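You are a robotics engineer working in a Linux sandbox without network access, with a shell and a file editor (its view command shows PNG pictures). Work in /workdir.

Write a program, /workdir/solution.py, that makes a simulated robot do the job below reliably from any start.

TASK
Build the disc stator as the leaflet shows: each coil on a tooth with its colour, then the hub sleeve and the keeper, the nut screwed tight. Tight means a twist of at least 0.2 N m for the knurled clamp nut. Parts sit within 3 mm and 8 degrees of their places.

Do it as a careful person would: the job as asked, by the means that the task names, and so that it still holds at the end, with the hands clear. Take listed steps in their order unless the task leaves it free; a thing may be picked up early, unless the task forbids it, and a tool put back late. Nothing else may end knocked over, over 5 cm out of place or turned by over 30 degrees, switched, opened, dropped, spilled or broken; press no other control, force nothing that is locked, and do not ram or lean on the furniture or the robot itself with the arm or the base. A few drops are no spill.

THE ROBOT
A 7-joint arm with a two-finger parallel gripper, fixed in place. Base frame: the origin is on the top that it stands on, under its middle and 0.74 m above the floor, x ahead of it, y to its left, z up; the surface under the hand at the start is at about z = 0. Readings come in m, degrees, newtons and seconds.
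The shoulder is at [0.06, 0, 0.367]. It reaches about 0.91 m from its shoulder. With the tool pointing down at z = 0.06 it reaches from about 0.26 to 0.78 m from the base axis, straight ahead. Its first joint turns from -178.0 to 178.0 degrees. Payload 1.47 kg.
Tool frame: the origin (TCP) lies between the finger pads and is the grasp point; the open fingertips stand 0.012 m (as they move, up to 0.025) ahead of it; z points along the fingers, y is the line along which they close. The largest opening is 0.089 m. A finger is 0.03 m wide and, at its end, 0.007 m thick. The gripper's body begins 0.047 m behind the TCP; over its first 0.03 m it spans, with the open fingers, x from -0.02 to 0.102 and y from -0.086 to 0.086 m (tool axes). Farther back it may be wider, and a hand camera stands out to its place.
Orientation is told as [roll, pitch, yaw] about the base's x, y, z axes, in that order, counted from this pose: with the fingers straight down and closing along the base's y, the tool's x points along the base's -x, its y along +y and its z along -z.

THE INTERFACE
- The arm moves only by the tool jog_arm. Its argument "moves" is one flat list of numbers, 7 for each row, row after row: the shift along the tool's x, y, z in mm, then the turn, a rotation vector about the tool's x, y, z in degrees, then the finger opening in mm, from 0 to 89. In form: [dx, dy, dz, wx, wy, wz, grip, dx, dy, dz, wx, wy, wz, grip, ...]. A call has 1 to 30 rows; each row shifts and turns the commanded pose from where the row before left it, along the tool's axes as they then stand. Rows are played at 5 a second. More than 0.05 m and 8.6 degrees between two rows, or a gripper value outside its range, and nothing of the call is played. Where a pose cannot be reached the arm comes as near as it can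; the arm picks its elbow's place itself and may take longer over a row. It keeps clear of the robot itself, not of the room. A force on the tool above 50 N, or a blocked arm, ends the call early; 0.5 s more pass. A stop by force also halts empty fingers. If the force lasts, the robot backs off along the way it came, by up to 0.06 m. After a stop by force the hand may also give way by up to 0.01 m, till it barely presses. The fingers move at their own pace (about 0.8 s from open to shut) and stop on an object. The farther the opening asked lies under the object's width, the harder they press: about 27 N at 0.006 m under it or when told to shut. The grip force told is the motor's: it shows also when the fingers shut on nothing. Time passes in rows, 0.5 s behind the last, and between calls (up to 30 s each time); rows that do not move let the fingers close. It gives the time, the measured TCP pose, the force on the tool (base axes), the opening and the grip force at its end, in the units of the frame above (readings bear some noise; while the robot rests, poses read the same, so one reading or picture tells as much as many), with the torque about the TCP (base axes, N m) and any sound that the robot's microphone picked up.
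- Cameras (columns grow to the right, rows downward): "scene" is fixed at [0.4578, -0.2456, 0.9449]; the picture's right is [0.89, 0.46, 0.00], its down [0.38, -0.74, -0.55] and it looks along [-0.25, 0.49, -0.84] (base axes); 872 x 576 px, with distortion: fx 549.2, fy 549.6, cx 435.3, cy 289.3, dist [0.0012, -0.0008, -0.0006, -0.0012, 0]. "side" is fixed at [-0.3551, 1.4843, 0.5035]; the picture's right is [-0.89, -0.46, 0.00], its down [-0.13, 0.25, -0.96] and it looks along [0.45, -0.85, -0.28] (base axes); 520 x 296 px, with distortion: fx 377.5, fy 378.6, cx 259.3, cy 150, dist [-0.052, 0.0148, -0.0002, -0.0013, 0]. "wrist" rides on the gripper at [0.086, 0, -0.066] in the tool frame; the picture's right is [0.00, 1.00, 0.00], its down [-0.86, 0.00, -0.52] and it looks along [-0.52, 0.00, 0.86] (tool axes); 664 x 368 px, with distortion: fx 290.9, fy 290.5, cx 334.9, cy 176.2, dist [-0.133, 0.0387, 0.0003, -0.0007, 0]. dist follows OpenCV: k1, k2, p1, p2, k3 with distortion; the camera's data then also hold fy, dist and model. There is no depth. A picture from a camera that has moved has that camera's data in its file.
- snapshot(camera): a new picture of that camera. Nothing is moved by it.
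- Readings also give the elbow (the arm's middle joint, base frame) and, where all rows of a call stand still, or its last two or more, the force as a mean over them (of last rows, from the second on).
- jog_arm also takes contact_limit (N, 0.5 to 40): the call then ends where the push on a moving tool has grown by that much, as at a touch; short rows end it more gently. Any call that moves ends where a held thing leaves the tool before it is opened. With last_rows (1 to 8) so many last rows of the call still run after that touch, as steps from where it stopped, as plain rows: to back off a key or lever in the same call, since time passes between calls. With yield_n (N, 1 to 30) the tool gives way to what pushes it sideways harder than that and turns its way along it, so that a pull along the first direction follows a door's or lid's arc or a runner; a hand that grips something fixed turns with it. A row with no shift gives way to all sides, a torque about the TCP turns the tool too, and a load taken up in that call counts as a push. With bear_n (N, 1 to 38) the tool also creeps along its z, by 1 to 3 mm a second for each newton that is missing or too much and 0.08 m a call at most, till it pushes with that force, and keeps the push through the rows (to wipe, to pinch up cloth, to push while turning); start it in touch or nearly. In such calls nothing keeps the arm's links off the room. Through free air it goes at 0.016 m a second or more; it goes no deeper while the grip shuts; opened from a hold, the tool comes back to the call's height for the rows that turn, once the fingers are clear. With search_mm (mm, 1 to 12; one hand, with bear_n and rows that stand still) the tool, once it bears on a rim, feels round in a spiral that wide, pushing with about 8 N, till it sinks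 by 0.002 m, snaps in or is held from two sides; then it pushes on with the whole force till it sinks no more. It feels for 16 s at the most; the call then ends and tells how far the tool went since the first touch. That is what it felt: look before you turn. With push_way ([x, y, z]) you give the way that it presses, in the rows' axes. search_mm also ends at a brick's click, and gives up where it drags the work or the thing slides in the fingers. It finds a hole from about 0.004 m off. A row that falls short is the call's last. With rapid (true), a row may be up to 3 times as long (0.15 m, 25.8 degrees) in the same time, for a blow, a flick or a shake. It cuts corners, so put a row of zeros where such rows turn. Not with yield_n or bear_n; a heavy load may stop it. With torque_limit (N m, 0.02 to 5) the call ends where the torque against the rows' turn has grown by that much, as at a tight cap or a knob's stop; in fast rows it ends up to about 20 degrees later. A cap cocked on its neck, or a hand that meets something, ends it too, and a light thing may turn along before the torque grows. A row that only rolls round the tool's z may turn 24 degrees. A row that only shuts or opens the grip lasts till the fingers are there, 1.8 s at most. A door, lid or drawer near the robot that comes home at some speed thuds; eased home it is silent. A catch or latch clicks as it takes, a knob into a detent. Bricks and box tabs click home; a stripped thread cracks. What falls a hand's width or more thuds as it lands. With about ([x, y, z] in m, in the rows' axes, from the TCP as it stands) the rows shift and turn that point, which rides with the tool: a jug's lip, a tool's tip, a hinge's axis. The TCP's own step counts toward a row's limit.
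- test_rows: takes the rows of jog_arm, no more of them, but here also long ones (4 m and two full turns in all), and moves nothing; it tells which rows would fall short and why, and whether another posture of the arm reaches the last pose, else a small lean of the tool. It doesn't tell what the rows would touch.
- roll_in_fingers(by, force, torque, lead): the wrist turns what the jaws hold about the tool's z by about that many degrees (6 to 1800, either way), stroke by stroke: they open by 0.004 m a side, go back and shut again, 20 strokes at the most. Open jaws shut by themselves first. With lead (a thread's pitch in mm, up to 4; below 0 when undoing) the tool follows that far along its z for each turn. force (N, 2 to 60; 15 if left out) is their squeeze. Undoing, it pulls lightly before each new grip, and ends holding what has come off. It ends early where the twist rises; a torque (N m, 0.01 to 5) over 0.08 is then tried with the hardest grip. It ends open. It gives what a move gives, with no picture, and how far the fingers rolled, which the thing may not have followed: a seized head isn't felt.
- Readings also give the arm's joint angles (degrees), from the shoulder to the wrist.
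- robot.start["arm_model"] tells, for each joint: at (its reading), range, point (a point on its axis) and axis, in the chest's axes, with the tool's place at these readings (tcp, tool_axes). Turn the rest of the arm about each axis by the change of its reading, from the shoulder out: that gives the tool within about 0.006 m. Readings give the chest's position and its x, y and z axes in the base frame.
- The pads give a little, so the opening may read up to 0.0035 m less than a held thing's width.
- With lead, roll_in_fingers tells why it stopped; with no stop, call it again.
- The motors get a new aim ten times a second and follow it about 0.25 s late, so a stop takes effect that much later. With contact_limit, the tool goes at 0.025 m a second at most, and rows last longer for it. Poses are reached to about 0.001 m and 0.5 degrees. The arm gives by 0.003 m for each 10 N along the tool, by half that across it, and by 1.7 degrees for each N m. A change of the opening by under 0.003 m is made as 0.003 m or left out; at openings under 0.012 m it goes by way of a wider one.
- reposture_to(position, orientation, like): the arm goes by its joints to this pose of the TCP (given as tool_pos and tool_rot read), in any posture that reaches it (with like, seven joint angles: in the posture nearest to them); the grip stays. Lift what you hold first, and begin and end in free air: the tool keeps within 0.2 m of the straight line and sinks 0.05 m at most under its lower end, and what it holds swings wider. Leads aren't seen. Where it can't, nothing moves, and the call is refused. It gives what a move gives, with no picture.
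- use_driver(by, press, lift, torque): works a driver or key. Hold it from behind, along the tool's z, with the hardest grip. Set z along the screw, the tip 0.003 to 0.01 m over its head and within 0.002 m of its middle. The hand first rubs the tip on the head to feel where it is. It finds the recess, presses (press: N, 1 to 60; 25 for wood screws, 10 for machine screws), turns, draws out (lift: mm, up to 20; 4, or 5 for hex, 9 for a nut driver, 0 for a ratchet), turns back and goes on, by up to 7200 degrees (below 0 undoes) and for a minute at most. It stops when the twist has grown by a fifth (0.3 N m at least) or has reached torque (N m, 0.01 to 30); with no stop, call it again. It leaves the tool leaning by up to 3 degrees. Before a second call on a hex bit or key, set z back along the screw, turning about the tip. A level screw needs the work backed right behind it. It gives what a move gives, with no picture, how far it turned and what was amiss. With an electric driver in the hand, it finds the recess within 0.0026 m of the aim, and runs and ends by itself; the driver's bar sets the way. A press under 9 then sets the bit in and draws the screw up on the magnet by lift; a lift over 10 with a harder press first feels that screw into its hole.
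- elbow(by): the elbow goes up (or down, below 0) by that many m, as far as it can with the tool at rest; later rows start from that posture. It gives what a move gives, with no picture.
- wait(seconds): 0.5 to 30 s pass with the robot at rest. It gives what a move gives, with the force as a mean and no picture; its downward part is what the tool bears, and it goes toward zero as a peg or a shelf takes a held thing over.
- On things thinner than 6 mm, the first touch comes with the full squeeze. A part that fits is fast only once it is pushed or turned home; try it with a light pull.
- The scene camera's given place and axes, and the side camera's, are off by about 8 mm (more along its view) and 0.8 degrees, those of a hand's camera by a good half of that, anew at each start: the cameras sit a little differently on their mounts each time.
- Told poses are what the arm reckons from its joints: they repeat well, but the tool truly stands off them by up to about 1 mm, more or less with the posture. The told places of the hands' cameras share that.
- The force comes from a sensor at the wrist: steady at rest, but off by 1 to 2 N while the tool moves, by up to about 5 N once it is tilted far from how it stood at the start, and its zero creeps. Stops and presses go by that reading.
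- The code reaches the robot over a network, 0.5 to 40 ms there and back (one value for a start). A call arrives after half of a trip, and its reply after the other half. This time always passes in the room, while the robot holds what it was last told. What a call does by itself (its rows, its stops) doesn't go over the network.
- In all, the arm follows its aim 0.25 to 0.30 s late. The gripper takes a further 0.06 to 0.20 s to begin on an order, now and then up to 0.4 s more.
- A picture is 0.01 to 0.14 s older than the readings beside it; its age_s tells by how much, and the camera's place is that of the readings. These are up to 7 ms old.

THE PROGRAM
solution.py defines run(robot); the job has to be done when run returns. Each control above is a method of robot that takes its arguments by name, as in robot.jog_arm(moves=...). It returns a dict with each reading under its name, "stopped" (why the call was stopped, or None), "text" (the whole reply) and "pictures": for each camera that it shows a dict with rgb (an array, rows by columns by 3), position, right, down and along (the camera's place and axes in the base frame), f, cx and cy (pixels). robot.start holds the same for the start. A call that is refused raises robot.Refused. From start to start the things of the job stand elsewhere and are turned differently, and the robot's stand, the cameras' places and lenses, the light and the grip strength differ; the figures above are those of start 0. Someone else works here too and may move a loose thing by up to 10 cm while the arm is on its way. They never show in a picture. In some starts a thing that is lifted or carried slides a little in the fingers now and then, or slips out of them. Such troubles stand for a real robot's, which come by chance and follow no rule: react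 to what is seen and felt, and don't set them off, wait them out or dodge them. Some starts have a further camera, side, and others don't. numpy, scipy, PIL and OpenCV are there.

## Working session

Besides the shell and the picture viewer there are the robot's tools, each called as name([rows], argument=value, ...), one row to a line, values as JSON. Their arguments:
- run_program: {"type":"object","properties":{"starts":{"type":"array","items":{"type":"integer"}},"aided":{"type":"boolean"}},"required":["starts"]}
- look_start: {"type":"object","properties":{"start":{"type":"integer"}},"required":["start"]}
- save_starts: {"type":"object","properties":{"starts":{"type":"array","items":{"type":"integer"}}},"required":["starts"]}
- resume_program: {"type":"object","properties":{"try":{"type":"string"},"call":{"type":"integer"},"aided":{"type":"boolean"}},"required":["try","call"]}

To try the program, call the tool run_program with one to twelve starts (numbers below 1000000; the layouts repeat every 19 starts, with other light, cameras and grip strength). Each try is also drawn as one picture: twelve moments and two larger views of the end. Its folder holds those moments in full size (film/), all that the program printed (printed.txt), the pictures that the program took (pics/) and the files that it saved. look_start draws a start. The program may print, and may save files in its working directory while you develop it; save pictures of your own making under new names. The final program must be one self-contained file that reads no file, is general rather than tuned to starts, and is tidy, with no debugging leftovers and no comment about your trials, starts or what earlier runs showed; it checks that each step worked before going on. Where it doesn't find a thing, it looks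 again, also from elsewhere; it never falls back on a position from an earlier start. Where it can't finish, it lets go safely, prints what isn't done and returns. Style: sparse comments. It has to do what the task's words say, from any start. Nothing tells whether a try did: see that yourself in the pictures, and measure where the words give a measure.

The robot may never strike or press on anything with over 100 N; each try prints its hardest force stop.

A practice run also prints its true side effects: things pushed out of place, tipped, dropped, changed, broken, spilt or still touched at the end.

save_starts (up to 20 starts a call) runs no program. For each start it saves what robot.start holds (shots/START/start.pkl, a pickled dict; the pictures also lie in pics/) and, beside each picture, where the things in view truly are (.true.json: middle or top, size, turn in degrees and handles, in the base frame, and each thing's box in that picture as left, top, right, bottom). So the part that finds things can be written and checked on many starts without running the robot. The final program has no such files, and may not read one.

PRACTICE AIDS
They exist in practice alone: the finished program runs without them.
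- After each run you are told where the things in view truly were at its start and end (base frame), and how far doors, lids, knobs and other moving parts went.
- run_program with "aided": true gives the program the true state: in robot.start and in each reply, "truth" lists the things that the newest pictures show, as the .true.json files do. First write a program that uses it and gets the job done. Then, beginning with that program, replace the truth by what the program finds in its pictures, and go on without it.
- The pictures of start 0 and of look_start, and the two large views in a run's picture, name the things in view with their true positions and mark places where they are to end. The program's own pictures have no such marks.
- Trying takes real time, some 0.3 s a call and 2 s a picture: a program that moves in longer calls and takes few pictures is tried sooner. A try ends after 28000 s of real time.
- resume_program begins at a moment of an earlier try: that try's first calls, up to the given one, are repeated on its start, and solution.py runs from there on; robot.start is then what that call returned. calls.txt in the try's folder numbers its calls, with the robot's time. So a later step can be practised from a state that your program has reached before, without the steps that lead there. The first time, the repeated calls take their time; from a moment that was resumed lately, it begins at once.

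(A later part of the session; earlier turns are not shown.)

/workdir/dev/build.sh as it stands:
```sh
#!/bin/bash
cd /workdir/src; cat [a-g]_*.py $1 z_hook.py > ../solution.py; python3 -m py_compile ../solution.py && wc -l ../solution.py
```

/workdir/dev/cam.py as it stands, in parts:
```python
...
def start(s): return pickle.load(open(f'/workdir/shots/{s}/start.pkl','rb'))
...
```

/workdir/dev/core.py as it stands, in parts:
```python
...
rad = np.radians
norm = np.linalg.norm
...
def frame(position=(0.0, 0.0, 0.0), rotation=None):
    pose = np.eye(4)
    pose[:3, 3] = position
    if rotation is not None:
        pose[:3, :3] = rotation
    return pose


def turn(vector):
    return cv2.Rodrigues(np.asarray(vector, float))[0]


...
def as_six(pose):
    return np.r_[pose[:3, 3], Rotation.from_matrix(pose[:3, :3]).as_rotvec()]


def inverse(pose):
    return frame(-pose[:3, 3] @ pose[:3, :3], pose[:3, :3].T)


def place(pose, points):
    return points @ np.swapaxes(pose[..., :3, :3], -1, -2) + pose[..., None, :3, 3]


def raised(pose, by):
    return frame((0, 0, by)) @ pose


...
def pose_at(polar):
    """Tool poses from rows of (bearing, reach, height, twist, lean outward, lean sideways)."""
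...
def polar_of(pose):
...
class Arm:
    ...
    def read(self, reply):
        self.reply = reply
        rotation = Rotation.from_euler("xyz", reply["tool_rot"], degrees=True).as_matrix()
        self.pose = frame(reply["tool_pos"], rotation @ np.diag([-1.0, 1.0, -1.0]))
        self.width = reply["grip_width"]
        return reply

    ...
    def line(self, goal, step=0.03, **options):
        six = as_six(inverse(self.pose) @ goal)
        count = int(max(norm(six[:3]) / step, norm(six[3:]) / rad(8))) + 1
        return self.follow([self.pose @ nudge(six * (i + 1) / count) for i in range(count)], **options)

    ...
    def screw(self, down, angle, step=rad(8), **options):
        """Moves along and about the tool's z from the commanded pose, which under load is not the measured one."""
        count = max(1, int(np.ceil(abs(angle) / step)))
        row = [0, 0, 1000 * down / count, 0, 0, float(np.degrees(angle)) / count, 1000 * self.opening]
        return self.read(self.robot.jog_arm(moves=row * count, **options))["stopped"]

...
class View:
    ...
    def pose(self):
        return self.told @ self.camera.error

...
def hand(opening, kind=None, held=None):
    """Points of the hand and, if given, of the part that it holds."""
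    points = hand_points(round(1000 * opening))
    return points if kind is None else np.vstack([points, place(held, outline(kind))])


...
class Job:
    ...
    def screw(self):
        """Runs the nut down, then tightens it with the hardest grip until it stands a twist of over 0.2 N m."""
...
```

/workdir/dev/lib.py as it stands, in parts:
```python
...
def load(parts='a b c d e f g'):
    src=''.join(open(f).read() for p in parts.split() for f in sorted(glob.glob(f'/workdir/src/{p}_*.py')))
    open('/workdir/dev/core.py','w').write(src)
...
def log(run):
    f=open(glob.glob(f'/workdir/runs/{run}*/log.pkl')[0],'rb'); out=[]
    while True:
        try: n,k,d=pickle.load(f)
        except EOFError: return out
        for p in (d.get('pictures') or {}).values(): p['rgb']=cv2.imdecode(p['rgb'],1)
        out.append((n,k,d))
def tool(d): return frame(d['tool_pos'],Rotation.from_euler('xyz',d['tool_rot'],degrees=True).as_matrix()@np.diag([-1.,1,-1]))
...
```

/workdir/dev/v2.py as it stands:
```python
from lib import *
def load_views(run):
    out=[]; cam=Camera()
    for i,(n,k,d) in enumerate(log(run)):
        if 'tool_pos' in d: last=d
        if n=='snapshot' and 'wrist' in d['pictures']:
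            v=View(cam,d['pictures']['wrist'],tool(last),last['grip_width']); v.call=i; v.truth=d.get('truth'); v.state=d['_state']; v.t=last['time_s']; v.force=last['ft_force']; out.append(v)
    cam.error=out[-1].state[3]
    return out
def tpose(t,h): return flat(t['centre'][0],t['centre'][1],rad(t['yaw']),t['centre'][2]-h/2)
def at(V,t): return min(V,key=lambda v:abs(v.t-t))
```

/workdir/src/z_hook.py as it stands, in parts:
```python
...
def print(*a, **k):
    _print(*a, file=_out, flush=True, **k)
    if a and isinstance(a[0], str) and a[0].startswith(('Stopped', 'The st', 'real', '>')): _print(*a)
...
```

```bash
cd /workdir/dev; cat > x5.py <<'E'
from v2 import *
import os
for run in sys.argv[1:]:
    print(run)
    for i,(n,k,d) in enumerate(log(run)[:10]):
        if 'tool_pos' in d: print(i,n,d['time_s'],d['tool_pos'],d['tool_rot'],np.round(d['joint angles']).astype(int).tolist(),d['elbow'],(d.get('stopped') or '')[:20])
E
python3 x5.py 023_start147; python3 x5.py 019_start109 | head -6; cat > x6.py <<'E'
import pickle,glob,numpy as np
for s in range(38):
    f=glob.glob(f'/workdir/shots/{s}/start.pkl')
    if f:
        d=pickle.load(open(f[0],'rb')); print(s,s%19,np.round(d['tool_pos'],2).tolist(),np.round(d['tool_rot']).astype(int).tolist(),np.round(d['joint angles']).astype(int).tolist())
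E
python3 x6.py | sort -k2,2n | head -40
```

```text
023_start147
0 start 0.0 [0.4815, -0.0317, 0.3197] [-0.1, -0.1, -0.1] [-96, 46, 108, 124, -44, 78, -149] [0.0911, -0.2021, 0.5839] 
1 jog_arm 1.0 [0.4814, -0.032, 0.3797] [0.0, -0.2, -0.1] [-96, 45, 114, 117, -40, 86, -151] [0.0881, -0.195, 0.5909] 
2 jog_arm 2.3 [0.3586, -0.0226, 0.3797] [-0.1, -0.3, -0.1] [-115, 60, 135, 137, -38, 93, -144] [-0.0058, -0.2273, 0.5471] 
3 reposture_to 5.0 [0.2862, 0.0526, 0.4116] [-50.8, -29.1, -23.8] [-56, 43, 124, 128, -41, 137, -61] [0.1969, -0.1229, 0.601] the force on the too
4 reposture_to 5.9 [0.2855, 0.0525, 0.4115] [-50.8, -29.2, -24.1] [-56, 43, 124, 128, -41, 137, -61] [0.1959, -0.1232, 0.601] the arm was blocked 
5 reposture_to 6.8 [0.285, 0.0524, 0.412] [-50.8, -29.4, -24.3] [-56, 43, 124, 128, -41, 137, -61] [0.196, -0.1229, 0.6021] the arm was blocked 
6 reposture_to 8.6 [0.2847, 0.0409, 0.412] [-50.5, -29.8, -24.8] [-58, 45, 125, 130, -41, 138, -60] [0.1952, -0.1341, 0.596] the arm was blocked 
7 reposture_to 10.4 [0.2845, 0.0361, 0.4059] [-51.9, -30.5, -24.4] [-58, 45, 124, 131, -42, 138, -60] [0.1949, -0.135, 0.596] the arm was blocked 
8 reposture_to 12.4 [0.2802, 0.0258, 0.3934] [-57.4, -31.4, -24.1] [-58, 42, 120, 133, -41, 138, -58] [0.1941, -0.1259, 0.6012] the arm was blocked 
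019_start109
0 start 0.0 [0.4661, -0.0781, 0.2523] [0.0, 0.0, 0.0] [-65, -8, 53, 135, 9, 50, 162] [0.0938, 0.028, 0.6612] 
1 jog_arm 1.4 [0.4658, -0.078, 0.3806] [0.0, -0.1, 0.0] [-62, -19, 45, 121, 14, 73, 157] [0.066, 0.069, 0.657] 
2 jog_arm 2.6 [0.3546, -0.0563, 0.3802] [-0.1, -0.2, 0.0] [-54, -44, 32, 139, 22, 81, 147] [-0.0181, 0.1531, 0.61] 
3 reposture_to 6.2 [0.3542, -0.0562, 0.3802] [-0.1, 0.0, 169.1] [-3, -36, -6, 140, -4, 76, 4] [-0.069, 0.0011, 0.6349] 
6 jog_arm 10.6 [0.309, -0.2469, 0.4207] [0.0, 47.9, 135.2] [-33, -63, -13, 167, -26, 28, 18] [-0.1451, 0.1199, 0.5461] 
0 0 [0.1, 0.49, 0.25] [0, 0, 0] [79, 8, 6, 120, -1, 52, -94]
19 0 [-0.03, 0.45, 0.34] [0, 0, 0] [93, -2, 8, 118, 0, 64, -79]
1 1 [0.2, 0.36, 0.31] [0, 0, 0] [61, -15, 7, 135, 2, 60, -113]
20 1 [0.41, 0.29, 0.26] [0, 0, 0] [34, 2, 6, 126, 0, 52, -140]
2 2 [0.47, 0.24, 0.27] [0, 0, 0] [9, 6, 22, 120, -3, 55, -147]
21 2 [0.45, 0.09, 0.28] [0, 0, 0] [90, -30, -70, 133, -33, 62, -141]
22 3 [0.43, -0.01, 0.35] [0, 0, 0] [77, -51, -59, 129, -42, 84, -145]
3 3 [0.42, -0.2, 0.33] [0, 0, 0] [-37, -12, 7, 129, 2, 62, 149]
23 4 [0.39, 0.15, 0.32] [0, 0, 0] [74, -28, -44, 138, -21, 65, -137]
4 4 [0.32, 0.3, 0.32] [0, 0, 0] [43, -14, 6, 132, 2, 62, -132]
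24 5 [0.46, -0.01, 0.29] [0, 0, 0] [76, -32, -69, 133, -34, 64, -154]
5 5 [0.48, -0.23, 0.24] [0, 0, 0] [-25, 8, -3, 122, 1, 50, 151]
25 6 [0.5, -0.18, 0.27] [0, 0, 0] [-5, 6, -17, 121, 2, 54, 157]
6 6 [-0.01, -0.37, 0.26] [0, 0, 0] [-105, -12, 5, 141, 1, 51, 79]
26 7 [0.36, 0.36, 0.26] [0, 0, 0] [44, 5, 6, 123, -1, 52, -130]
7 7 [0.03, 0.44, 0.28] [0, 0, 0] [88, -2, 7, 127, 0, 54, -86]
27 8 [0.38, -0.37, 0.32] [0, 0, 0] [-49, 4, 0, 114, 0, 62, 131]
8 8 [0.46, -0.05, 0.26] [0, 0, 0] [-95, -52, 76, 132, 53, 74, 133]
28 9 [0.01, -0.43, 0.35] [0, 0, 0] [-100, -9, 4, 123, 1, 66, 83]
9 9 [0.44, -0.14, 0.31] [0, 0, 0] [-109, -53, 70, 128, 50, 81, 120]
10 10 [0.45, 0.03, 0.33] [0, 0, 0] [82, -41, -64, 129, -38, 75, -144]
29 10 [0.46, -0.06, 0.31] [0, 0, 0] [-96, -53, 69, 128, 49, 82, 132]
11 11 [0.04, 0.53, 0.26] [0, 0, 0] [86, 15, 6, 109, -2, 56, -87]
30 11 [0.24, 0.29, 0.33] [0, 0, 0] [52, -25, 7, 140, 3, 64, -124]
12 12 [0.52, 0.02, 0.3] [0, 0, 0] [-83, 36, 98, 120, -38, 70, -149]
31 12 [0.45, -0.09, 0.31] [0, 0, 0] [-101, -54, 69, 128, 50, 82, 127]
13 13 [0.04, 0.36, 0.25] [0, 0, 0] [87, -15, 6, 147, 2, 48, -88]
32 13 [0.17, 0.33, 0.34] [0, 0, 0] [64, -25, 6, 138, 3, 66, -112]
14 14 [0.18, -0.31, 0.35] [0, 0, 0] [-74, -27, 4, 139, 2, 68, 109]
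33 14 [0.23, -0.33, 0.32] [0, 0, 0] [-67, -19, 4, 138, 2, 61, 116]
15 15 [0.14, 0.44, 0.34] [0, 0, 0] [74, -6, 6, 121, 1, 65, -100]
34 15 [0.25, 0.27, 0.3] [0, 0, 0] [49, -27, 6, 147, 3, 60, -127]
16 16 [0.28, -0.3, 0.32] [0, 0, 0] [-60, -17, 6, 136, 2, 61, 125]
35 16 [0.47, -0.26, 0.26] [0, 0, 0] [-49, 7, 17, 120, -3, 53, 150]
17 17 [0.44, 0.31, 0.34] [0, 0, 0] [32, 2, 7, 111, 0, 66, -140]
36 17 [0.28, 0.25, 0.25] [0, 0, 0] [41, -20, 8, 150, 3, 50, -134]
18 18 [0.04, -0.53, 0.25] [0, 0, 0] [-87, 15, -6, 111, 2, 54, 87]
37 18 [0.47, -0.15, 0.27] [0, 0, 0] [-23, -1, 4, 129, 0, 53, 160]
```

View /workdir/runs/023_start147/film.png

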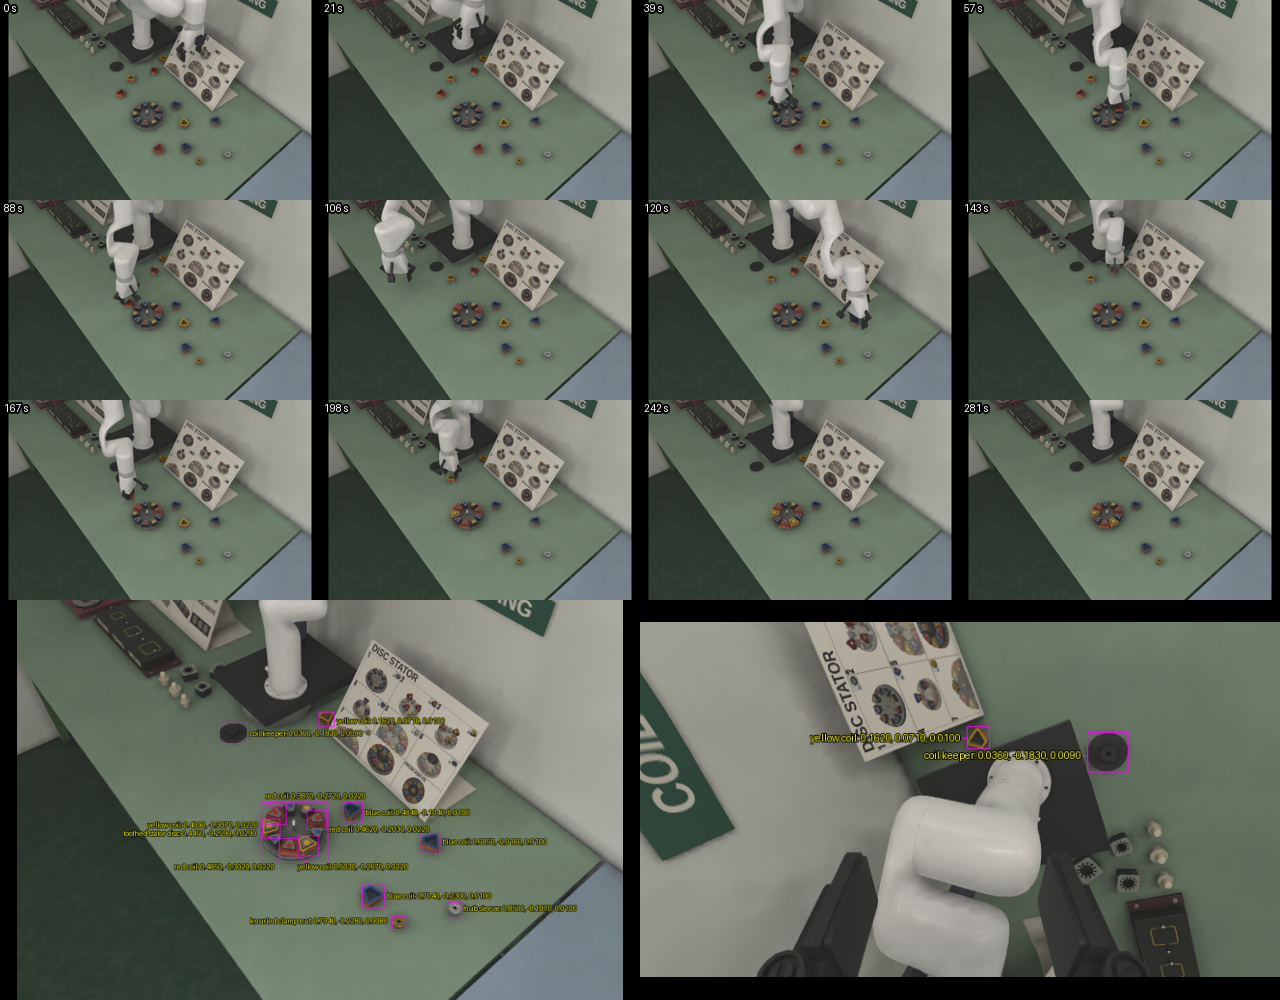

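```bash
cd /workdir/src; cat > y_probe.py <<'E'


def run(robot):
    arm = Arm(robot)
    def show(tag): print(">", tag, np.round(arm.pose[:3, 3], 3), np.round(np.degrees(polar_of(arm.pose)[3:])), np.round(arm.reply["joint angles"]).astype(int).tolist(), arm.reply["elbow"], (arm.reply["stopped"] or "")[:60], arm.reply["time_s"])
    print(">", [j["range"] for j in robot.start["arm_model"]["joints"]] if "joints" in robot.start["arm_model"] else robot.start["arm_model"])
    arm.line(raised(arm.pose, max(0.0, 0.38 - arm.pose[2, 3])), step=0.04); show("up")
    for _ in range(2):
        arm.screw(0.0, -rad(arm.reply["joint angles"][6]), rad(15)); show("roll")
        arm.read(robot.elbow(by=0.3)); show("elbow")
E
cd ../dev; ./build.sh y_probe.py; python3 - <<'E'
import pickle
d=pickle.load(open('/workdir/shots/12/start.pkl','rb')); print(str(d['arm_model'])[:1200])
E
```

```text
1828 ../solution.py
{'at': [-83.43, 35.67, 97.64, 119.97, -37.88, 70.18, -149.21], 'range': [[-175.0, 175.0], [-116.0, 118.0], [-175.0, 175.0], [-3.0, 181.0], [-175.0, 175.0], [-95.0, 178.0], [-175.0, 175.0]], 'point': [[0.06, 0.0, 0.0], [0.06, 0.0, 0.0], [0.0796, -0.1697, 0.2381], [0.1306, -0.1581, 0.2421], [0.4498, -0.0239, 0.1837], [0.4498, -0.0239, 0.1837], [0.5151, 0.0149, 0.0867]], 'axis': [[0.0, 0.0, 1.0], [0.9934, 0.1145, 0.0], [0.0667, -0.5792, 0.8124], [-0.2242, 0.7847, 0.5779], [0.8089, 0.4805, -0.3387], [-0.5106, 0.8598, 0.0002], [0.0002, 0.0003, -1.0]], 'slides': [False, False, False, False, False, False, False], 'tcp': [0.5152, 0.015, -0.0631], 'tool_axes': [[-1.0, 0.0015, -0.0002], [0.0015, 1.0, 0.0003], [0.0002, 0.0003, -1.0]]}
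```

run_program(starts=[147,12,8], aided=true)

```text
start 147: the program ran to its end; ended at 7 s after 5 calls; force stops 0; side effects: none; picture: runs/024_start147/film.png
truly, at the start (base frame, m): toothed stator disc middle [0.446, -0.26, 0.029], turned 163.0 degrees; red coil middle [0.241, -0.281, 0.01], turned -166.0 degrees; yellow coil middle [0.6, -0.145, 0.01], turned -151.0 degrees; blue coil middle [0.484, -0.104, 0.01], turned 4.0 degrees; red coil middle [0.632, -0.336, 0.01], turned 68.0 degrees; yellow coil middle [0.178, -0.174, 0.01], turned -48.0 degrees; blue coil middle [0.704, -0.23, 0.01], turned -8.0 degrees; red coil middle [0.214, -0.037, 0.01], turned 123.0 degrees; yellow coil middle [0.162, 0.071, 0.01], turned 32.0 degrees; blue coil middle [0.685, -0.016, 0.01], turned 47.0 degrees; hub sleeve middle [0.85, -0.107, 0.01], turned -168.0 degrees; coil keeper middle [0.036, -0.183, 0.009], turned -134.0 degrees; knurled clamp nut middle [0.794, -0.228, 0.008], turned -169.0 degrees; leaflet middle [0.423, 0.127, 0.133], turned -2.0 degrees
truly, at the end (base frame, m): toothed stator disc middle [0.446, -0.26, 0.029], turned 163.0 degrees; red coil middle [0.241, -0.281, 0.01], turned -166.0 degrees; yellow coil middle [0.6, -0.145, 0.01], turned -151.0 degrees; blue coil middle [0.484, -0.104, 0.01], turned 4.0 degrees; red coil middle [0.632, -0.336, 0.01], turned 68.0 degrees; yellow coil middle [0.178, -0.174, 0.01], turned -48.0 degrees; blue coil middle [0.704, -0.23, 0.01], turned -8.0 degrees; red coil middle [0.214, -0.037, 0.01], turned 123.0 degrees; yellow coil middle [0.162, 0.071, 0.01], turned 32.0 degrees; blue coil middle [0.685, -0.016, 0.01], turned 47.0 degrees; hub sleeve middle [0.85,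 -0.107, 0.01], turned -168.0 degrees; coil keeper middle [0.036, -0.183, 0.009], turned -134.0 degrees; knurled clamp nut middle [0.794, -0.228, 0.008], turned -169.0 degrees; leaflet middle [0.423, 0.127, 0.133], turned -2.0 degrees
> {'at': [-95.53, 45.52, 107.98, 124.09, -44.05, 77.83, -149.12], 'range': [[-175.0, 175.0], [-116.0, 118.0], [-175.0, 175.0], [-3.0, 181.0], [-175.0, 175.0], [-95.0, 178.0], [-175.0, 175.0]], 'point': [[0.06, 0.0, 0.0], [0.06, 0.0, 0.0], [0.0398, -0.2081, 0.2053], [0.0906, -0.2016, 0.2169], [0.4159, -0.0704, 0.1994], [0.4159, -0.0704, 0.1994], [0.4813, -0.0316, 0.1024]], 'axis': [[0.0, 0.0, 1.0], [0.9953, -0.0964, 0.0], [-0.0688, -0.7102, 0.7006], [-0.243, 0.6931, 0.6787], [0.8398, 0.5004, -0.2103], [-0.5122, 0.8589, -0.0015], [0.0013, -0.0011, -1.0]], 'slides': [False, False, False, False, False, False, False], 'tcp': [0.4815, -0.0318, -0.0474], 'tool_axes': [[-1.0, 0.0012, -0.0013], [0.0012, 1.0, -0.0011], [0.0013, -0.0011, -1.0]]}
> up [ 0.481 -0.032  0.38 ] [176.   0.   0.] [-96, 45, 114, 117, -40, 86, -151] [0.0881, -0.195, 0.5909]  1.0
> roll [ 0.482 -0.032  0.379] [-33.  -0.  -0.] [-125, 19, 128, 119, -16, 73, -20] [0.0579, -0.076, 0.655]  3.7
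> elbow [ 0.482 -0.032  0.38 ] [-34.  -0.  -0.] [-138, 15, 138, 119, -10, 72, -25] [0.0562, -0.0499, 0.6599]  4.8
> roll [ 0.482 -0.032  0.38 ] [-9.  0. -0.] [-143, 14, 142, 119, -9, 72, -1] [0.0569, -0.0428, 0.662]  5.7
> elbow [ 0.482 -0.032  0.38 ] [-9.  0. -0.] [-142, 14, 142, 119, -9, 72, -1] [0.056, -0.0428, 0.6608]  6.6
real 4 s, cpu 0 s

start 12: the program ran to its end; ended at 6 s after 5 calls; force stops 0; side effects: none; picture: runs/024_start12/film.png
truly, at the start (base frame, m): toothed stator disc middle [0.417, -0.028, 0.029], turned -45.0 degrees; red coil middle [0.57, 0.013, 0.01], turned 30.0 degrees; yellow coil middle [0.286, -0.167, 0.01], turned 150.0 degrees; blue coil middle [0.254, 0.078, 0.01], turned 95.0 degrees; red coil middle [0.597, -0.094, 0.01], turned -151.0 degrees; yellow coil middle [0.358, 0.156, 0.01], turned 102.0 degrees; blue coil middle [0.697, -0.136, 0.01], turned -64.0 degrees; red coil middle [0.438, 0.282, 0.01], turned -154.0 degrees; yellow coil middle [0.185, 0.174, 0.01], turned 69.0 degrees; blue coil middle [0.45, -0.263, 0.01], turned -69.0 degrees; hub sleeve middle [0.624, -0.438, 0.01], turned 159.0 degrees; coil keeper middle [0.302, 0.437, 0.009], turned -145.0 degrees; knurled clamp nut middle [0.744, -0.209, 0.008], turned 172.0 degrees; leaflet middle [0.681, 0.145, 0.133], turned -45.0 degrees
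truly, at the end (base frame, m): toothed stator disc middle [0.417, -0.028, 0.029], turned -45.0 degrees; red coil middle [0.57, 0.013, 0.01], turned 30.0 degrees; yellow coil middle [0.286, -0.167, 0.01], turned 150.0 degrees; blue coil middle [0.254, 0.078, 0.01], turned 95.0 degrees; red coil middle [0.597, -0.094, 0.01], turned -151.0 degrees; yellow coil middle [0.358, 0.156, 0.01], turned 102.0 degrees; blue coil middle [0.697, -0.136, 0.01], turned -64.0 degrees; red coil middle [0.438, 0.282, 0.01], turned -154.0 degrees; yellow coil middle [0.185, 0.174, 0.01], turned 69.0 degrees; blue coil middle [0.45, -0.263, 0.01], turned -69.0 degrees; hub sleeve middle [0.624, -0.438, 0.01], turned 159.0 degrees; coil keeper middle [0.302, 0.437, 0.009], turned -145.0 degrees; knurled clamp nut middle [0.744, -0.209, 0.008], turned 172.0 degrees; leaflet middle [0.681, 0.145, 0.133], turned -45.0 degrees
> {'at': [-83.43, 35.67, 97.64, 119.97, -37.88, 70.18, -149.21], 'range': [[-175.0, 175.0], [-116.0, 118.0], [-175.0, 175.0], [-3.0, 181.0], [-175.0, 175.0], [-95.0, 178.0], [-175.0, 175.0]], 'point': [[0.06, 0.0, 0.0], [0.06, 0.0, 0.0], [0.0796, -0.1697, 0.2381], [0.1306, -0.1581, 0.2421], [0.4498, -0.0239, 0.1837], [0.4498, -0.0239, 0.1837], [0.5151, 0.0149, 0.0867]], 'axis': [[0.0, 0.0, 1.0], [0.9934, 0.1145, 0.0], [0.0667, -0.5792, 0.8124], [-0.2242, 0.7847, 0.5779], [0.8089, 0.4805, -0.3387], [-0.5106, 0.8598, 0.0002], [0.0002, 0.0003, -1.0]], 'slides': [False, False, False, False, False, False, False], 'tcp': [0.5152, 0.015, -0.0631], 'tool_axes': [[-1.0, 0.0015, -0.0002], [0.0015, 1.0, 0.0003], [0.0002, 0.0003, -1.0]]}
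> up [0.515 0.015 0.379] [-178.    0.    0.] [-86, 35, 106, 111, -34, 81, -151] [0.1219, -0.1521, 0.616]  1.0
> roll [0.515 0.015 0.379] [-27.   0.  -0.] [-111, 10, 117, 113, -10, 72, -19] [0.094, -0.0421, 0.6599]  3.8
> elbow [0.515 0.015 0.38 ] [-27.   0.  -0.] [-111, 10, 117, 113, -10, 72, -19] [0.0931, -0.0429, 0.6599]  4.6
> roll [0.515 0.015 0.38 ] [-8. -0. -0.] [-115, 9, 120, 113, -8, 72, -1] [0.093, -0.0361, 0.6609]  5.5
> elbow [0.515 0.015 0.38 ] [-8. -0. -0.] [-115, 9, 120, 113, -8, 72, -1] [0.093, -0.0361, 0.6609]  6.4
real 3 s, cpu 0 s

start 8: the program ran to its end; ended at 7 s after 5 calls; force stops 0; side effects: none; picture: runs/024_start8/film.png
truly, at the start (base frame, m): toothed stator disc middle [0.272, -0.298, 0.029], turned -168.0 degrees; red coil middle [0.201, -0.153, 0.01], turned 5.0 degrees; yellow coil middle [0.161, -0.635, 0.01], turned 144.0 degrees; blue coil middle [0.405, 0.149, 0.01], turned 176.0 degrees; red coil middle [0.271, -0.465, 0.01], turned -39.0 degrees; yellow coil middle [0.279, -0.07, 0.01], turned -5.0 degrees; blue coil middle [0.321, -0.541, 0.01], turned -8.0 degrees; red coil middle [0.356, -0.022, 0.01], turned -131.0 degrees; yellow coil middle [0.445, -0.303, 0.01], turned -110.0 degrees; blue coil middle [0.421, -0.553, 0.01], turned 7.0 degrees; hub sleeve middle [0.162, -0.54, 0.01], turned 180.0 degrees; coil keeper middle [0.178, -0.005, 0.009], turned -124.0 degrees; knurled clamp nut middle [0.382, -0.49, 0.008], turned -164.0 degrees; leaflet middle [0.604, -0.303, 0.133], turned -93.0 degrees
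truly, at the end (base frame, m): toothed stator disc middle [0.272, -0.298, 0.029], turned -168.0 degrees; red coil middle [0.201, -0.153, 0.01], turned 5.0 degrees; yellow coil middle [0.161, -0.635, 0.01], turned 144.0 degrees; blue coil middle [0.405, 0.149, 0.01], turned 176.0 degrees; red coil middle [0.271, -0.465, 0.01], turned -39.0 degrees; yellow coil middle [0.279, -0.07, 0.01], turned -5.0 degrees; blue coil middle [0.321, -0.541, 0.01], turned -8.0 degrees; red coil middle [0.356, -0.022, 0.01], turned -131.0 degrees; yellow coil middle [0.445, -0.303, 0.01], turned -110.0 degrees; blue coil middle [0.421, -0.553, 0.01], turned 7.0 degrees; hub sleeve middle [0.162, -0.54, 0.01], turned 180.0 degrees; coil keeper middle [0.178, -0.005, 0.009], turned -124.0 degrees; knurled clamp nut middle [0.382, -0.49, 0.008], turned -164.0 degrees; leaflet middle [0.604, -0.303, 0.133], turned -93.0 degrees
> {'at': [-95.38, -51.99, 75.91, 132.51, 52.64, 74.0, 132.63], 'range': [[-175.0, 175.0], [-116.0, 118.0], [-175.0, 175.0], [-3.0, 181.0], [-175.0, 175.0], [-95.0, 178.0], [-175.0, 175.0]], 'point': [[0.06, 0.0, 0.0], [0.06, 0.0, 0.0], [0.0816, 0.2299, 0.1804], [0.1316, 0.2172, 0.1905], [0.4088, 0.0073, 0.1417], [0.4088, 0.0073, 0.1417], [0.4604, -0.0486, 0.0447]], 'axis': [[0.0, 0.0, 1.0], [0.9956, -0.0938, 0.0], [0.0739, 0.7845, 0.6157], [0.2983, 0.5718, -0.7643], [0.6516, -0.7071, -0.2747], [0.7354, 0.6777, -0.0001], [0.0006, -0.0007, -1.0]], 'slides': [False, False, False, False, False, False, False], 'tcp': [0.4605, -0.0488, -0.1051], 'tool_axes': [[-1.0, -0.0006, -0.0006], [-0.0006, 1.0, -0.0007], [0.0006, -0.0007, -1.0]]}
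> up [ 0.46  -0.049  0.38 ] [173.   0.  -0.] [-94, -50, 62, 120, 42, 89, 136] [0.1201, 0.204, 0.576]  1.2
> roll [ 0.46  -0.049  0.38 ] [37. -0.  0.] [-67, -25, 51, 122, 20, 75, 19] [0.062, 0.1011, 0.6471]  3.7
> elbow [ 0.46  -0.048  0.38 ] [37. -0.  0.] [-35, -16, 25, 123, 7, 72, 31] [0.0439, 0.0381, 0.6619]  5.0
> roll [ 0.46  -0.048  0.38 ] [ 6. -0.  0.] [-31, -15, 21, 123, 6, 72, 1] [0.0429, 0.032, 0.6619]  6.2
> elbow [ 0.46  -0.048  0.38 ] [ 6. -0.  0.] [-31, -15, 21, 123, 6, 72, 1] [0.0429, 0.032, 0.6619]  7.0
real 4 s, cpu 0 s
```

```bash
cd /workdir/dev; cat > x7.py <<'E'
from v2 import *
import os
out=[]
for r in sorted(glob.glob('/workdir/runs/019*')+glob.glob('/workdir/runs/02[123]*')):
    f=open(r+'/log.pkl','rb'); i=0
    while True:
        try: n,k,d=pickle.load(f)
        except EOFError: break
        if n=='reposture_to': out.append((abs(last['joint angles'][2]),os.path.basename(r),i,np.round(last['joint angles']).astype(int).tolist(),round(d.get('time_s',0)-last['time_s'],1),(d.get('refused') or d.get('stopped') or '')[:40]))
        if 'tool_pos' in d: last=d
        i+=1
print(len(out), np.percentile([o[0] for o in out],[10,50,75,90]))
for o in sorted(out,reverse=True)[:32]:
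    if '147' not in o[1]: print(*o[1:])
print([o for o in out if o[-1] and '147' not in o[1]][:8])
E
python3 x7.py
```

```text
209 [ 13.42  36.7  134.   140.4 ]
022_start120 287 [66, 39, -158, 140, 14, 78, -14] 4.0 
023_start1007 768 [-89, 40, 155, 139, -16, 78, 17] 4.3 
022_start120 101 [94, 40, -155, 140, 16, 78, -17] 4.5 
021_start118 172 [126, 40, -154, 139, 17, 79, -17] 4.3 
023_start143 250 [120, 109, -151, 128, 61, 148, -82] 4.0 
022_start137 102 [136, 42, -150, 139, 20, 80, -20] 4.4 
021_start124 259 [120, 109, -150, 128, 61, 148, -81] 4.3 
023_start165 211 [-123, 43, 149, 139, -21, 80, 22] 4.2 
021_start129 162 [-83, 43, 149, 139, -20, 80, 21] 4.2 
021_start118 298 [-140, 46, 145, 138, -24, 82, 25] 4.1 
023_start148 171 [170, 46, -144, 138, 25, 83, -26] 4.1 
023_start165 91 [-94, 47, 143, 138, -26, 84, 28] 4.0 
021_start115 197 [152, 48, -143, 138, 26, 84, -28] 4.3 
023_start143 313 [49, 48, -142, 138, 28, 84, -29] 3.6 
023_start165 465 [-69, 49, 141, 138, -28, 85, 29] 4.1 
023_start165 343 [-68, 50, 141, 138, -29, 85, 31] 3.9 
023_start1012 96 [135, 97, -140, 131, 58, 132, -71] -100.5 it found no way there; nothing moved
023_start1012 95 [135, 97, -140, 131, 58, 132, -71] -100.5 it found no way there; nothing moved
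023_start1012 94 [135, 97, -140, 131, 58, 132, -71] -100.5 it found no way there; nothing moved
023_start1012 93 [135, 97, -140, 131, 58, 132, -71] -100.5 it found no way there; nothing moved
023_start1012 92 [135, 97, -140, 131, 58, 132, -71] -100.5 it found no way there; nothing moved
023_start1012 91 [135, 97, -140, 131, 58, 132, -71] -100.5 it found no way there; nothing moved
023_start1012 117 [134, 97, -140, 131, 58, 132, -70] -102.6 it found no way there; nothing moved
023_start1012 116 [134, 97, -140, 131, 58, 132, -70] -102.6 it found no way there; nothing moved
023_start1012 115 [134, 97, -140, 131, 58, 132, -70] -102.6 it found no way there; nothing moved
023_start1012 114 [134, 97, -140, 131, 58, 132, -70] -102.6 it found no way there; nothing moved
023_start1012 113 [134, 97, -140, 131, 58, 132, -70] -102.6 it found no way there; nothing moved
023_start1012 112 [134, 97, -140, 131, 58, 132, -70] -102.6 it found no way there; nothing moved
023_start165 393 [-67, 50, 140, 138, -29, 86, 31] 3.7 
023_start143 273 [69, 51, -140, 138, 30, 86, -31] 4.0 
023_start1012 106 [134, 97, -140, 131, 58, 131, -70] -101.4 it found no way there; nothing moved
023_start1012 105 [134, 97, -140, 131, 58, 131, -70] -101.4 it found no way there; nothing moved
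[(115.8, '021_start116', 105, [-31, 46, 116, 118, 139, -87, -129], -122.6, 'it found no way there; nothing moved'), (140.4, '023_start1012', 91, [135, 97, -140, 131, 58, 132, -71], -100.5, 'it found no way there; nothing moved'), (140.4, '023_start1012', 92, [135, 97, -140, 131, 58, 132, -71], -100.5, 'it found no way there; nothing moved'), (140.4, '023_start1012', 93, [135, 97, -140, 131, 58, 132, -71], -100.5, 'it found no way there; nothing moved'), (140.4, '023_start1012', 94, [135, 97, -140, 131, 58, 132, -71], -100.5, 'it found no way there; nothing moved'), (140.4, '023_start1012', 95, [135, 97, -140, 131, 58, 132, -71], -100.5, 'it found no way there; nothing moved'), (140.4, '023_start1012', 96, [135, 97, -140, 131, 58, 132, -71], -100.5, 'it found no way there; nothing moved'), (140.0, '023_start1012', 101, [134, 97, -140, 131, 58, 131, -70], -101.4, 'it found no way there; nothing moved')]
```

```bash
cd /workdir/dev; cat > x8.py <<'E'
from v2 import *
run,a,b=sys.argv[1],int(sys.argv[2]),int(sys.argv[3])
for i,(n,k,d) in enumerate(log(run)):
    if a<=i<=b and 'tool_pos' in d and (n!='jog_arm' or len(k['moves'])>21):
        p=polar_of(tool(d)); print(i,n[:4],len(k.get('moves',[]))//7,'b %.0f r %.2f z %.2f tw %.0f ln %.0f %.0f'%(np.degrees(p[0]),p[1],p[2],*np.degrees(p[3:])),np.round(d['joint angles']).astype(int).tolist(),'held' if d['_state'][0] else '')
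E
python3 x8.py 023_start1012 62 90; echo; python3 x8.py 023_start143 222 250; echo;  python3 x8.py 023_start165 325 345
```

```text
63 jog_ 9 b 4 r 0.25 z 0.16 tw 41 ln 0 -0 [2, -26, 2, 172, 1, 34, 40] 
66 jog_ 10 b -3 r 0.23 z 0.10 tw -45 ln -0 0 [12, -9, -19, 176, -13, 14, -37] 
69 jog_ 9 b -1 r 0.26 z 0.14 tw -114 ln 0 0 [24, -17, -31, 170, -20, 26, -100] 
72 jog_ 22 b -12 r 0.50 z 0.06 tw 44 ln -0 0 [26, 42, -37, 117, 45, 36, 13] 
80 jog_ 4 b -1 r 0.40 z 0.06 tw 44 ln -0 -0 [41, 28, -35, 140, 45, 22, 10] held
82 jog_ 7 b 15 r 0.24 z 0.08 tw 1 ln -0 0 [59, 1, -41, 173, 8, 6, -5] held
85 jog_ 8 b 15 r 0.24 z 0.04 tw 0 ln -0 0 [34, 16, -2, 164, 72, 0, -54] held
90 jog_ 10 b 65 r 0.30 z 0.38 tw -0 ln -0 -0 [135, 97, -140, 131, 58, 132, -71] 

224 jog_ 8 b -69 r 0.29 z 0.04 tw -75 ln -0 1 [-59, 17, -1, 161, 37, 2, -104] held
229 jog_ 13 b 11 r 0.30 z 0.38 tw 0 ln -0 0 [-7, -37, 14, 140, 9, 77, -9] 
230 repo 0 b 11 r 0.30 z 0.38 tw 0 ln 0 -0 [20, -36, -6, 140, -4, 76, 4] 
232 jog_ 12 b 11 r 0.32 z 0.06 tw -95 ln -0 -0 [30, 15, -14, 158, 23, 9, -112] 
240 jog_ 21 b -32 r 0.23 z 0.08 tw 21 ln 0 -0 [70, 7, -86, 174, 49, 9, -11] held
244 jog_ 8 b -50 r 0.23 z 0.04 tw 4 ln 0 0 [36, 35, -60, 164, 97, 30, -62] held
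249 jog_ 18 b 68 r 0.30 z 0.38 tw -0 ln -0 -0 [120, 109, -151, 128, 61, 148, -82] 
250 repo 0 b 68 r 0.30 z 0.38 tw -0 ln 0 -0 [73, -35, -4, 140, -2, 75, 2] 

328 jog_ 18 b 75 r 0.30 z 0.09 tw -128 ln -5 6 [18, 12, 50, 158, -11, 20, -125] held
332 jog_ 5 b 46 r 0.25 z 0.17 tw -115 ln -0 -0 [-77, 56, 112, 166, -60, 62, -72] held
335 jog_ 12 b 57 r 0.41 z 0.06 tw -23 ln 7 3 [-7, 41, 53, 138, -76, 27, 28] held
338 jog_ 4 b 57 r 0.41 z 0.04 tw -23 ln 6 3 [-3, 46, 48, 136, -80, 28, 31] held
342 jog_ 9 b 57 r 0.30 z 0.38 tw 0 ln 0 -0 [-68, 50, 141, 138, -29, 85, 31] 
343 repo 0 b 57 r 0.30 z 0.38 tw -0 ln 0 0 [48, -36, 7, 140, 4, 76, -4] 
345 jog_ 9 b 56 r 0.41 z 0.06 tw -23 ln 7 3 [48, 22, 8, 146, 4, 4, -29] 
```

```bash
cd /workdir/dev; cat > fk.py <<'E'
from v2 import *
M=pickle.load(open('/workdir/shots/12/start.pkl','rb'))['arm_model']
def fk(q,upto=7):
    T=np.eye(4)
    for j in range(upto):
        R=turn(np.array(M['axis'][j])/norm(M['axis'][j])*rad(q[j]-M['at'][j])); p=np.array(M['point'][j])
        T=T@frame(p-R@p,R)
    T=frame((0,0,0.367))@T
    return T@frame(M['tcp'],np.array(M['tool_axes']).T) if upto==7 else T
def ik(pose,seed,fix):
    f=lambda q: np.r_[as_six(inverse(pose)@fk(q))*[10,10,10,1,1,1],fix(q)]
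    r=least_squares(f,seed); return r.x,r.cost
def stray(a,b):
    P=[fk(a+s*(b-a)) for s in np.linspace(0,1,11)]; H=hand(0.06)
    return max(norm(place(p,H)-place(P[0],H),axis=1).max() for p in P), max(P[0][2,3]-p[2,3] for p in P)
if __name__=='__main__':
    for r,z in ((0.24,0.06),(0.30,0.06),(0.36,0.06),(0.5,0.06),(0.25,0.16),(0.35,0.18),(0.30,0.38),(0.42,0.38)):
        pose=pose_at([0,r,z,0,0,0])[0]
        q0,c=ik(pose,np.array([0,10,0,140,0,30,0.]),lambda q:[q[2]/57]); s='r %.2f z %.2f J2 %.0f J6 %.0f:'%(r,z,q0[1],q0[5])
        q=q0.copy()
        for j3 in range(10,171,10):
            q,c=ik(pose,q,lambda q:[(q[2]-j3)/57])
            if j3 in (20,30,40,60,90,130,170) and c<1e-6: s+=' | %d J2 %.0f J5 %.0f ez %.2f: %.0f'%(j3,q[1],q[4],place(fk(q,3),np.array([M['point'][3]]))[0,2],1000*stray(q,q0)[0])
        print(s)
E
python3 fk.py
```

```text
r 0.24 z 0.06 J2 8 J6 -1: | 40 J2 24 J5 123 ez 0.62: 72 | 60 J2 32 J5 102 ez 0.60: 55 | 90 J2 176 J5 6 ez 0.07: 230 | 130 J2 180 J5 0 ez 0.07: 430 | 170 J2 180 J5 0 ez 0.07: 611
r 0.30 z 0.06 J2 13 J6 5: | 20 J2 15 J5 -39 ez 0.64: 4 | 30 J2 17 J5 -51 ez 0.63: 9 | 40 J2 20 J5 -60 ez 0.63: 19 | 60 J2 34 J5 -77 ez 0.60: 70 | 130 J2 205 J5 -210 ez 0.09: 684 | 170 J2 197 J5 -185 ez 0.07: 744
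r 0.36 z 0.06 J2 19 J6 11: | 20 J2 20 J5 -31 ez 0.62: 4 | 30 J2 23 J5 -43 ez 0.62: 12 | 40 J2 27 J5 -54 ez 0.61: 24 | 60 J2 42 J5 -74 ez 0.57: 86 | 130 J2 188 J5 -191 ez 0.07: 663 | 170 J2 186 J5 -182 ez 0.07: 759
r 0.50 z 0.06 J2 34 J6 26: | 20 J2 36 J5 -25 ez 0.58: 7 | 30 J2 39 J5 -37 ez 0.57: 18 | 40 J2 44 J5 -48 ez 0.55: 36 | 60 J2 60 J5 -70 ez 0.49: 106 | 90 J2 106 J5 -104 ez 0.29: 322 | 130 J2 153 J5 -152 ez 0.12: 572 | 170 J2 162 J5 -175 ez 0.10: 758
r 0.25 z 0.16 J2 -25 J6 32: | 20 J2 -26 J5 16 ez 0.65: 2 | 30 J2 -27 J5 24 ez 0.65: 4 | 40 J2 -29 J5 32 ez 0.64: 7 | 60 J2 -39 J5 50 ez 0.61: 22 | 130 J2 -182 J5 195 ez 0.08: 264 | 170 J2 -181 J5 182 ez 0.08: 233
r 0.35 z 0.18 J2 -7 J6 35: | 20 J2 -8 J5 5 ez 0.66: 1 | 30 J2 -8 J5 7 ez 0.66: 2 | 40 J2 -9 J5 10 ez 0.66: 5 | 60 J2 -14 J5 20 ez 0.66: 15 | 130 J2 11 J5 -14 ez 0.66: 67 | 170 J2 7 J5 -2 ez 0.66: 60
r 0.30 z 0.38 J2 -35 J6 76: | 20 J2 -38 J5 12 ez 0.63: 5 | 30 J2 -42 J5 20 ez 0.61: 13 | 40 J2 -51 J5 30 ez 0.58: 31 | 170 J2 36 J5 -6 ez 0.63: 260
r 0.42 z 0.38 J2 -11 J6 71: | 20 J2 -12 J5 4 ez 0.66: 2 | 30 J2 -13 J5 7 ez 0.66: 5 | 40 J2 -15 J5 10 ez 0.66: 10 | 60 J2 -26 J5 23 ez 0.64: 43 | 130 J2 18 J5 -15 ez 0.66: 121 | 170 J2 11 J5 -2 ez 0.66: 106
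```

```bash
cd /workdir/dev; cat > x9.py <<'E'
from fk import *
for j4 in (100,110,120,130,140,150,160):
    q=np.array([0,0,0,j4,0,180-j4,0.]); p=fk(q); print(j4,np.round(polar_of(p),3))
E
python3 x9.py; grep -n "STAND" ../src/*.py
```

```text
100 [-0.     0.479  0.43   0.     0.     0.   ]
110 [-0.     0.477  0.369  0.     0.     0.   ]
120 [-0.     0.464  0.309 -0.     0.     0.   ]
130 [-0.     0.44   0.252 -0.     0.    -0.   ]
140 [-0.     0.408  0.201 -0.     0.    -0.   ]
150 [-0.     0.367  0.155 -0.     0.    -0.   ]
160 [-0.     0.318  0.118 -0.     0.    -0.   ]
../src/a_head.py:25:STAND = np.array([0.0, 0.30, 0.38, 0.0, 0.0, 0.0])
../src/b_arm.py:57:        self.line(raised(self.pose, max(0.0, STAND[2] - self.pose[2, 3])), step=0.04)
../src/b_arm.py:59:        polar[1] = STAND[1]
../src/c_w_find.py:139:STANDING = np.array([0.02, 0.02, 1e-5, 1e-4, 1e-4, 0.5])
../src/c_w_find.py:159:            result = fit(view, contours(view, kind, pose), pose, STANDING)
../src/f_job.py:53:            if self.move(pose_at(np.r_[visited, STAND[1:]])[0]):
```

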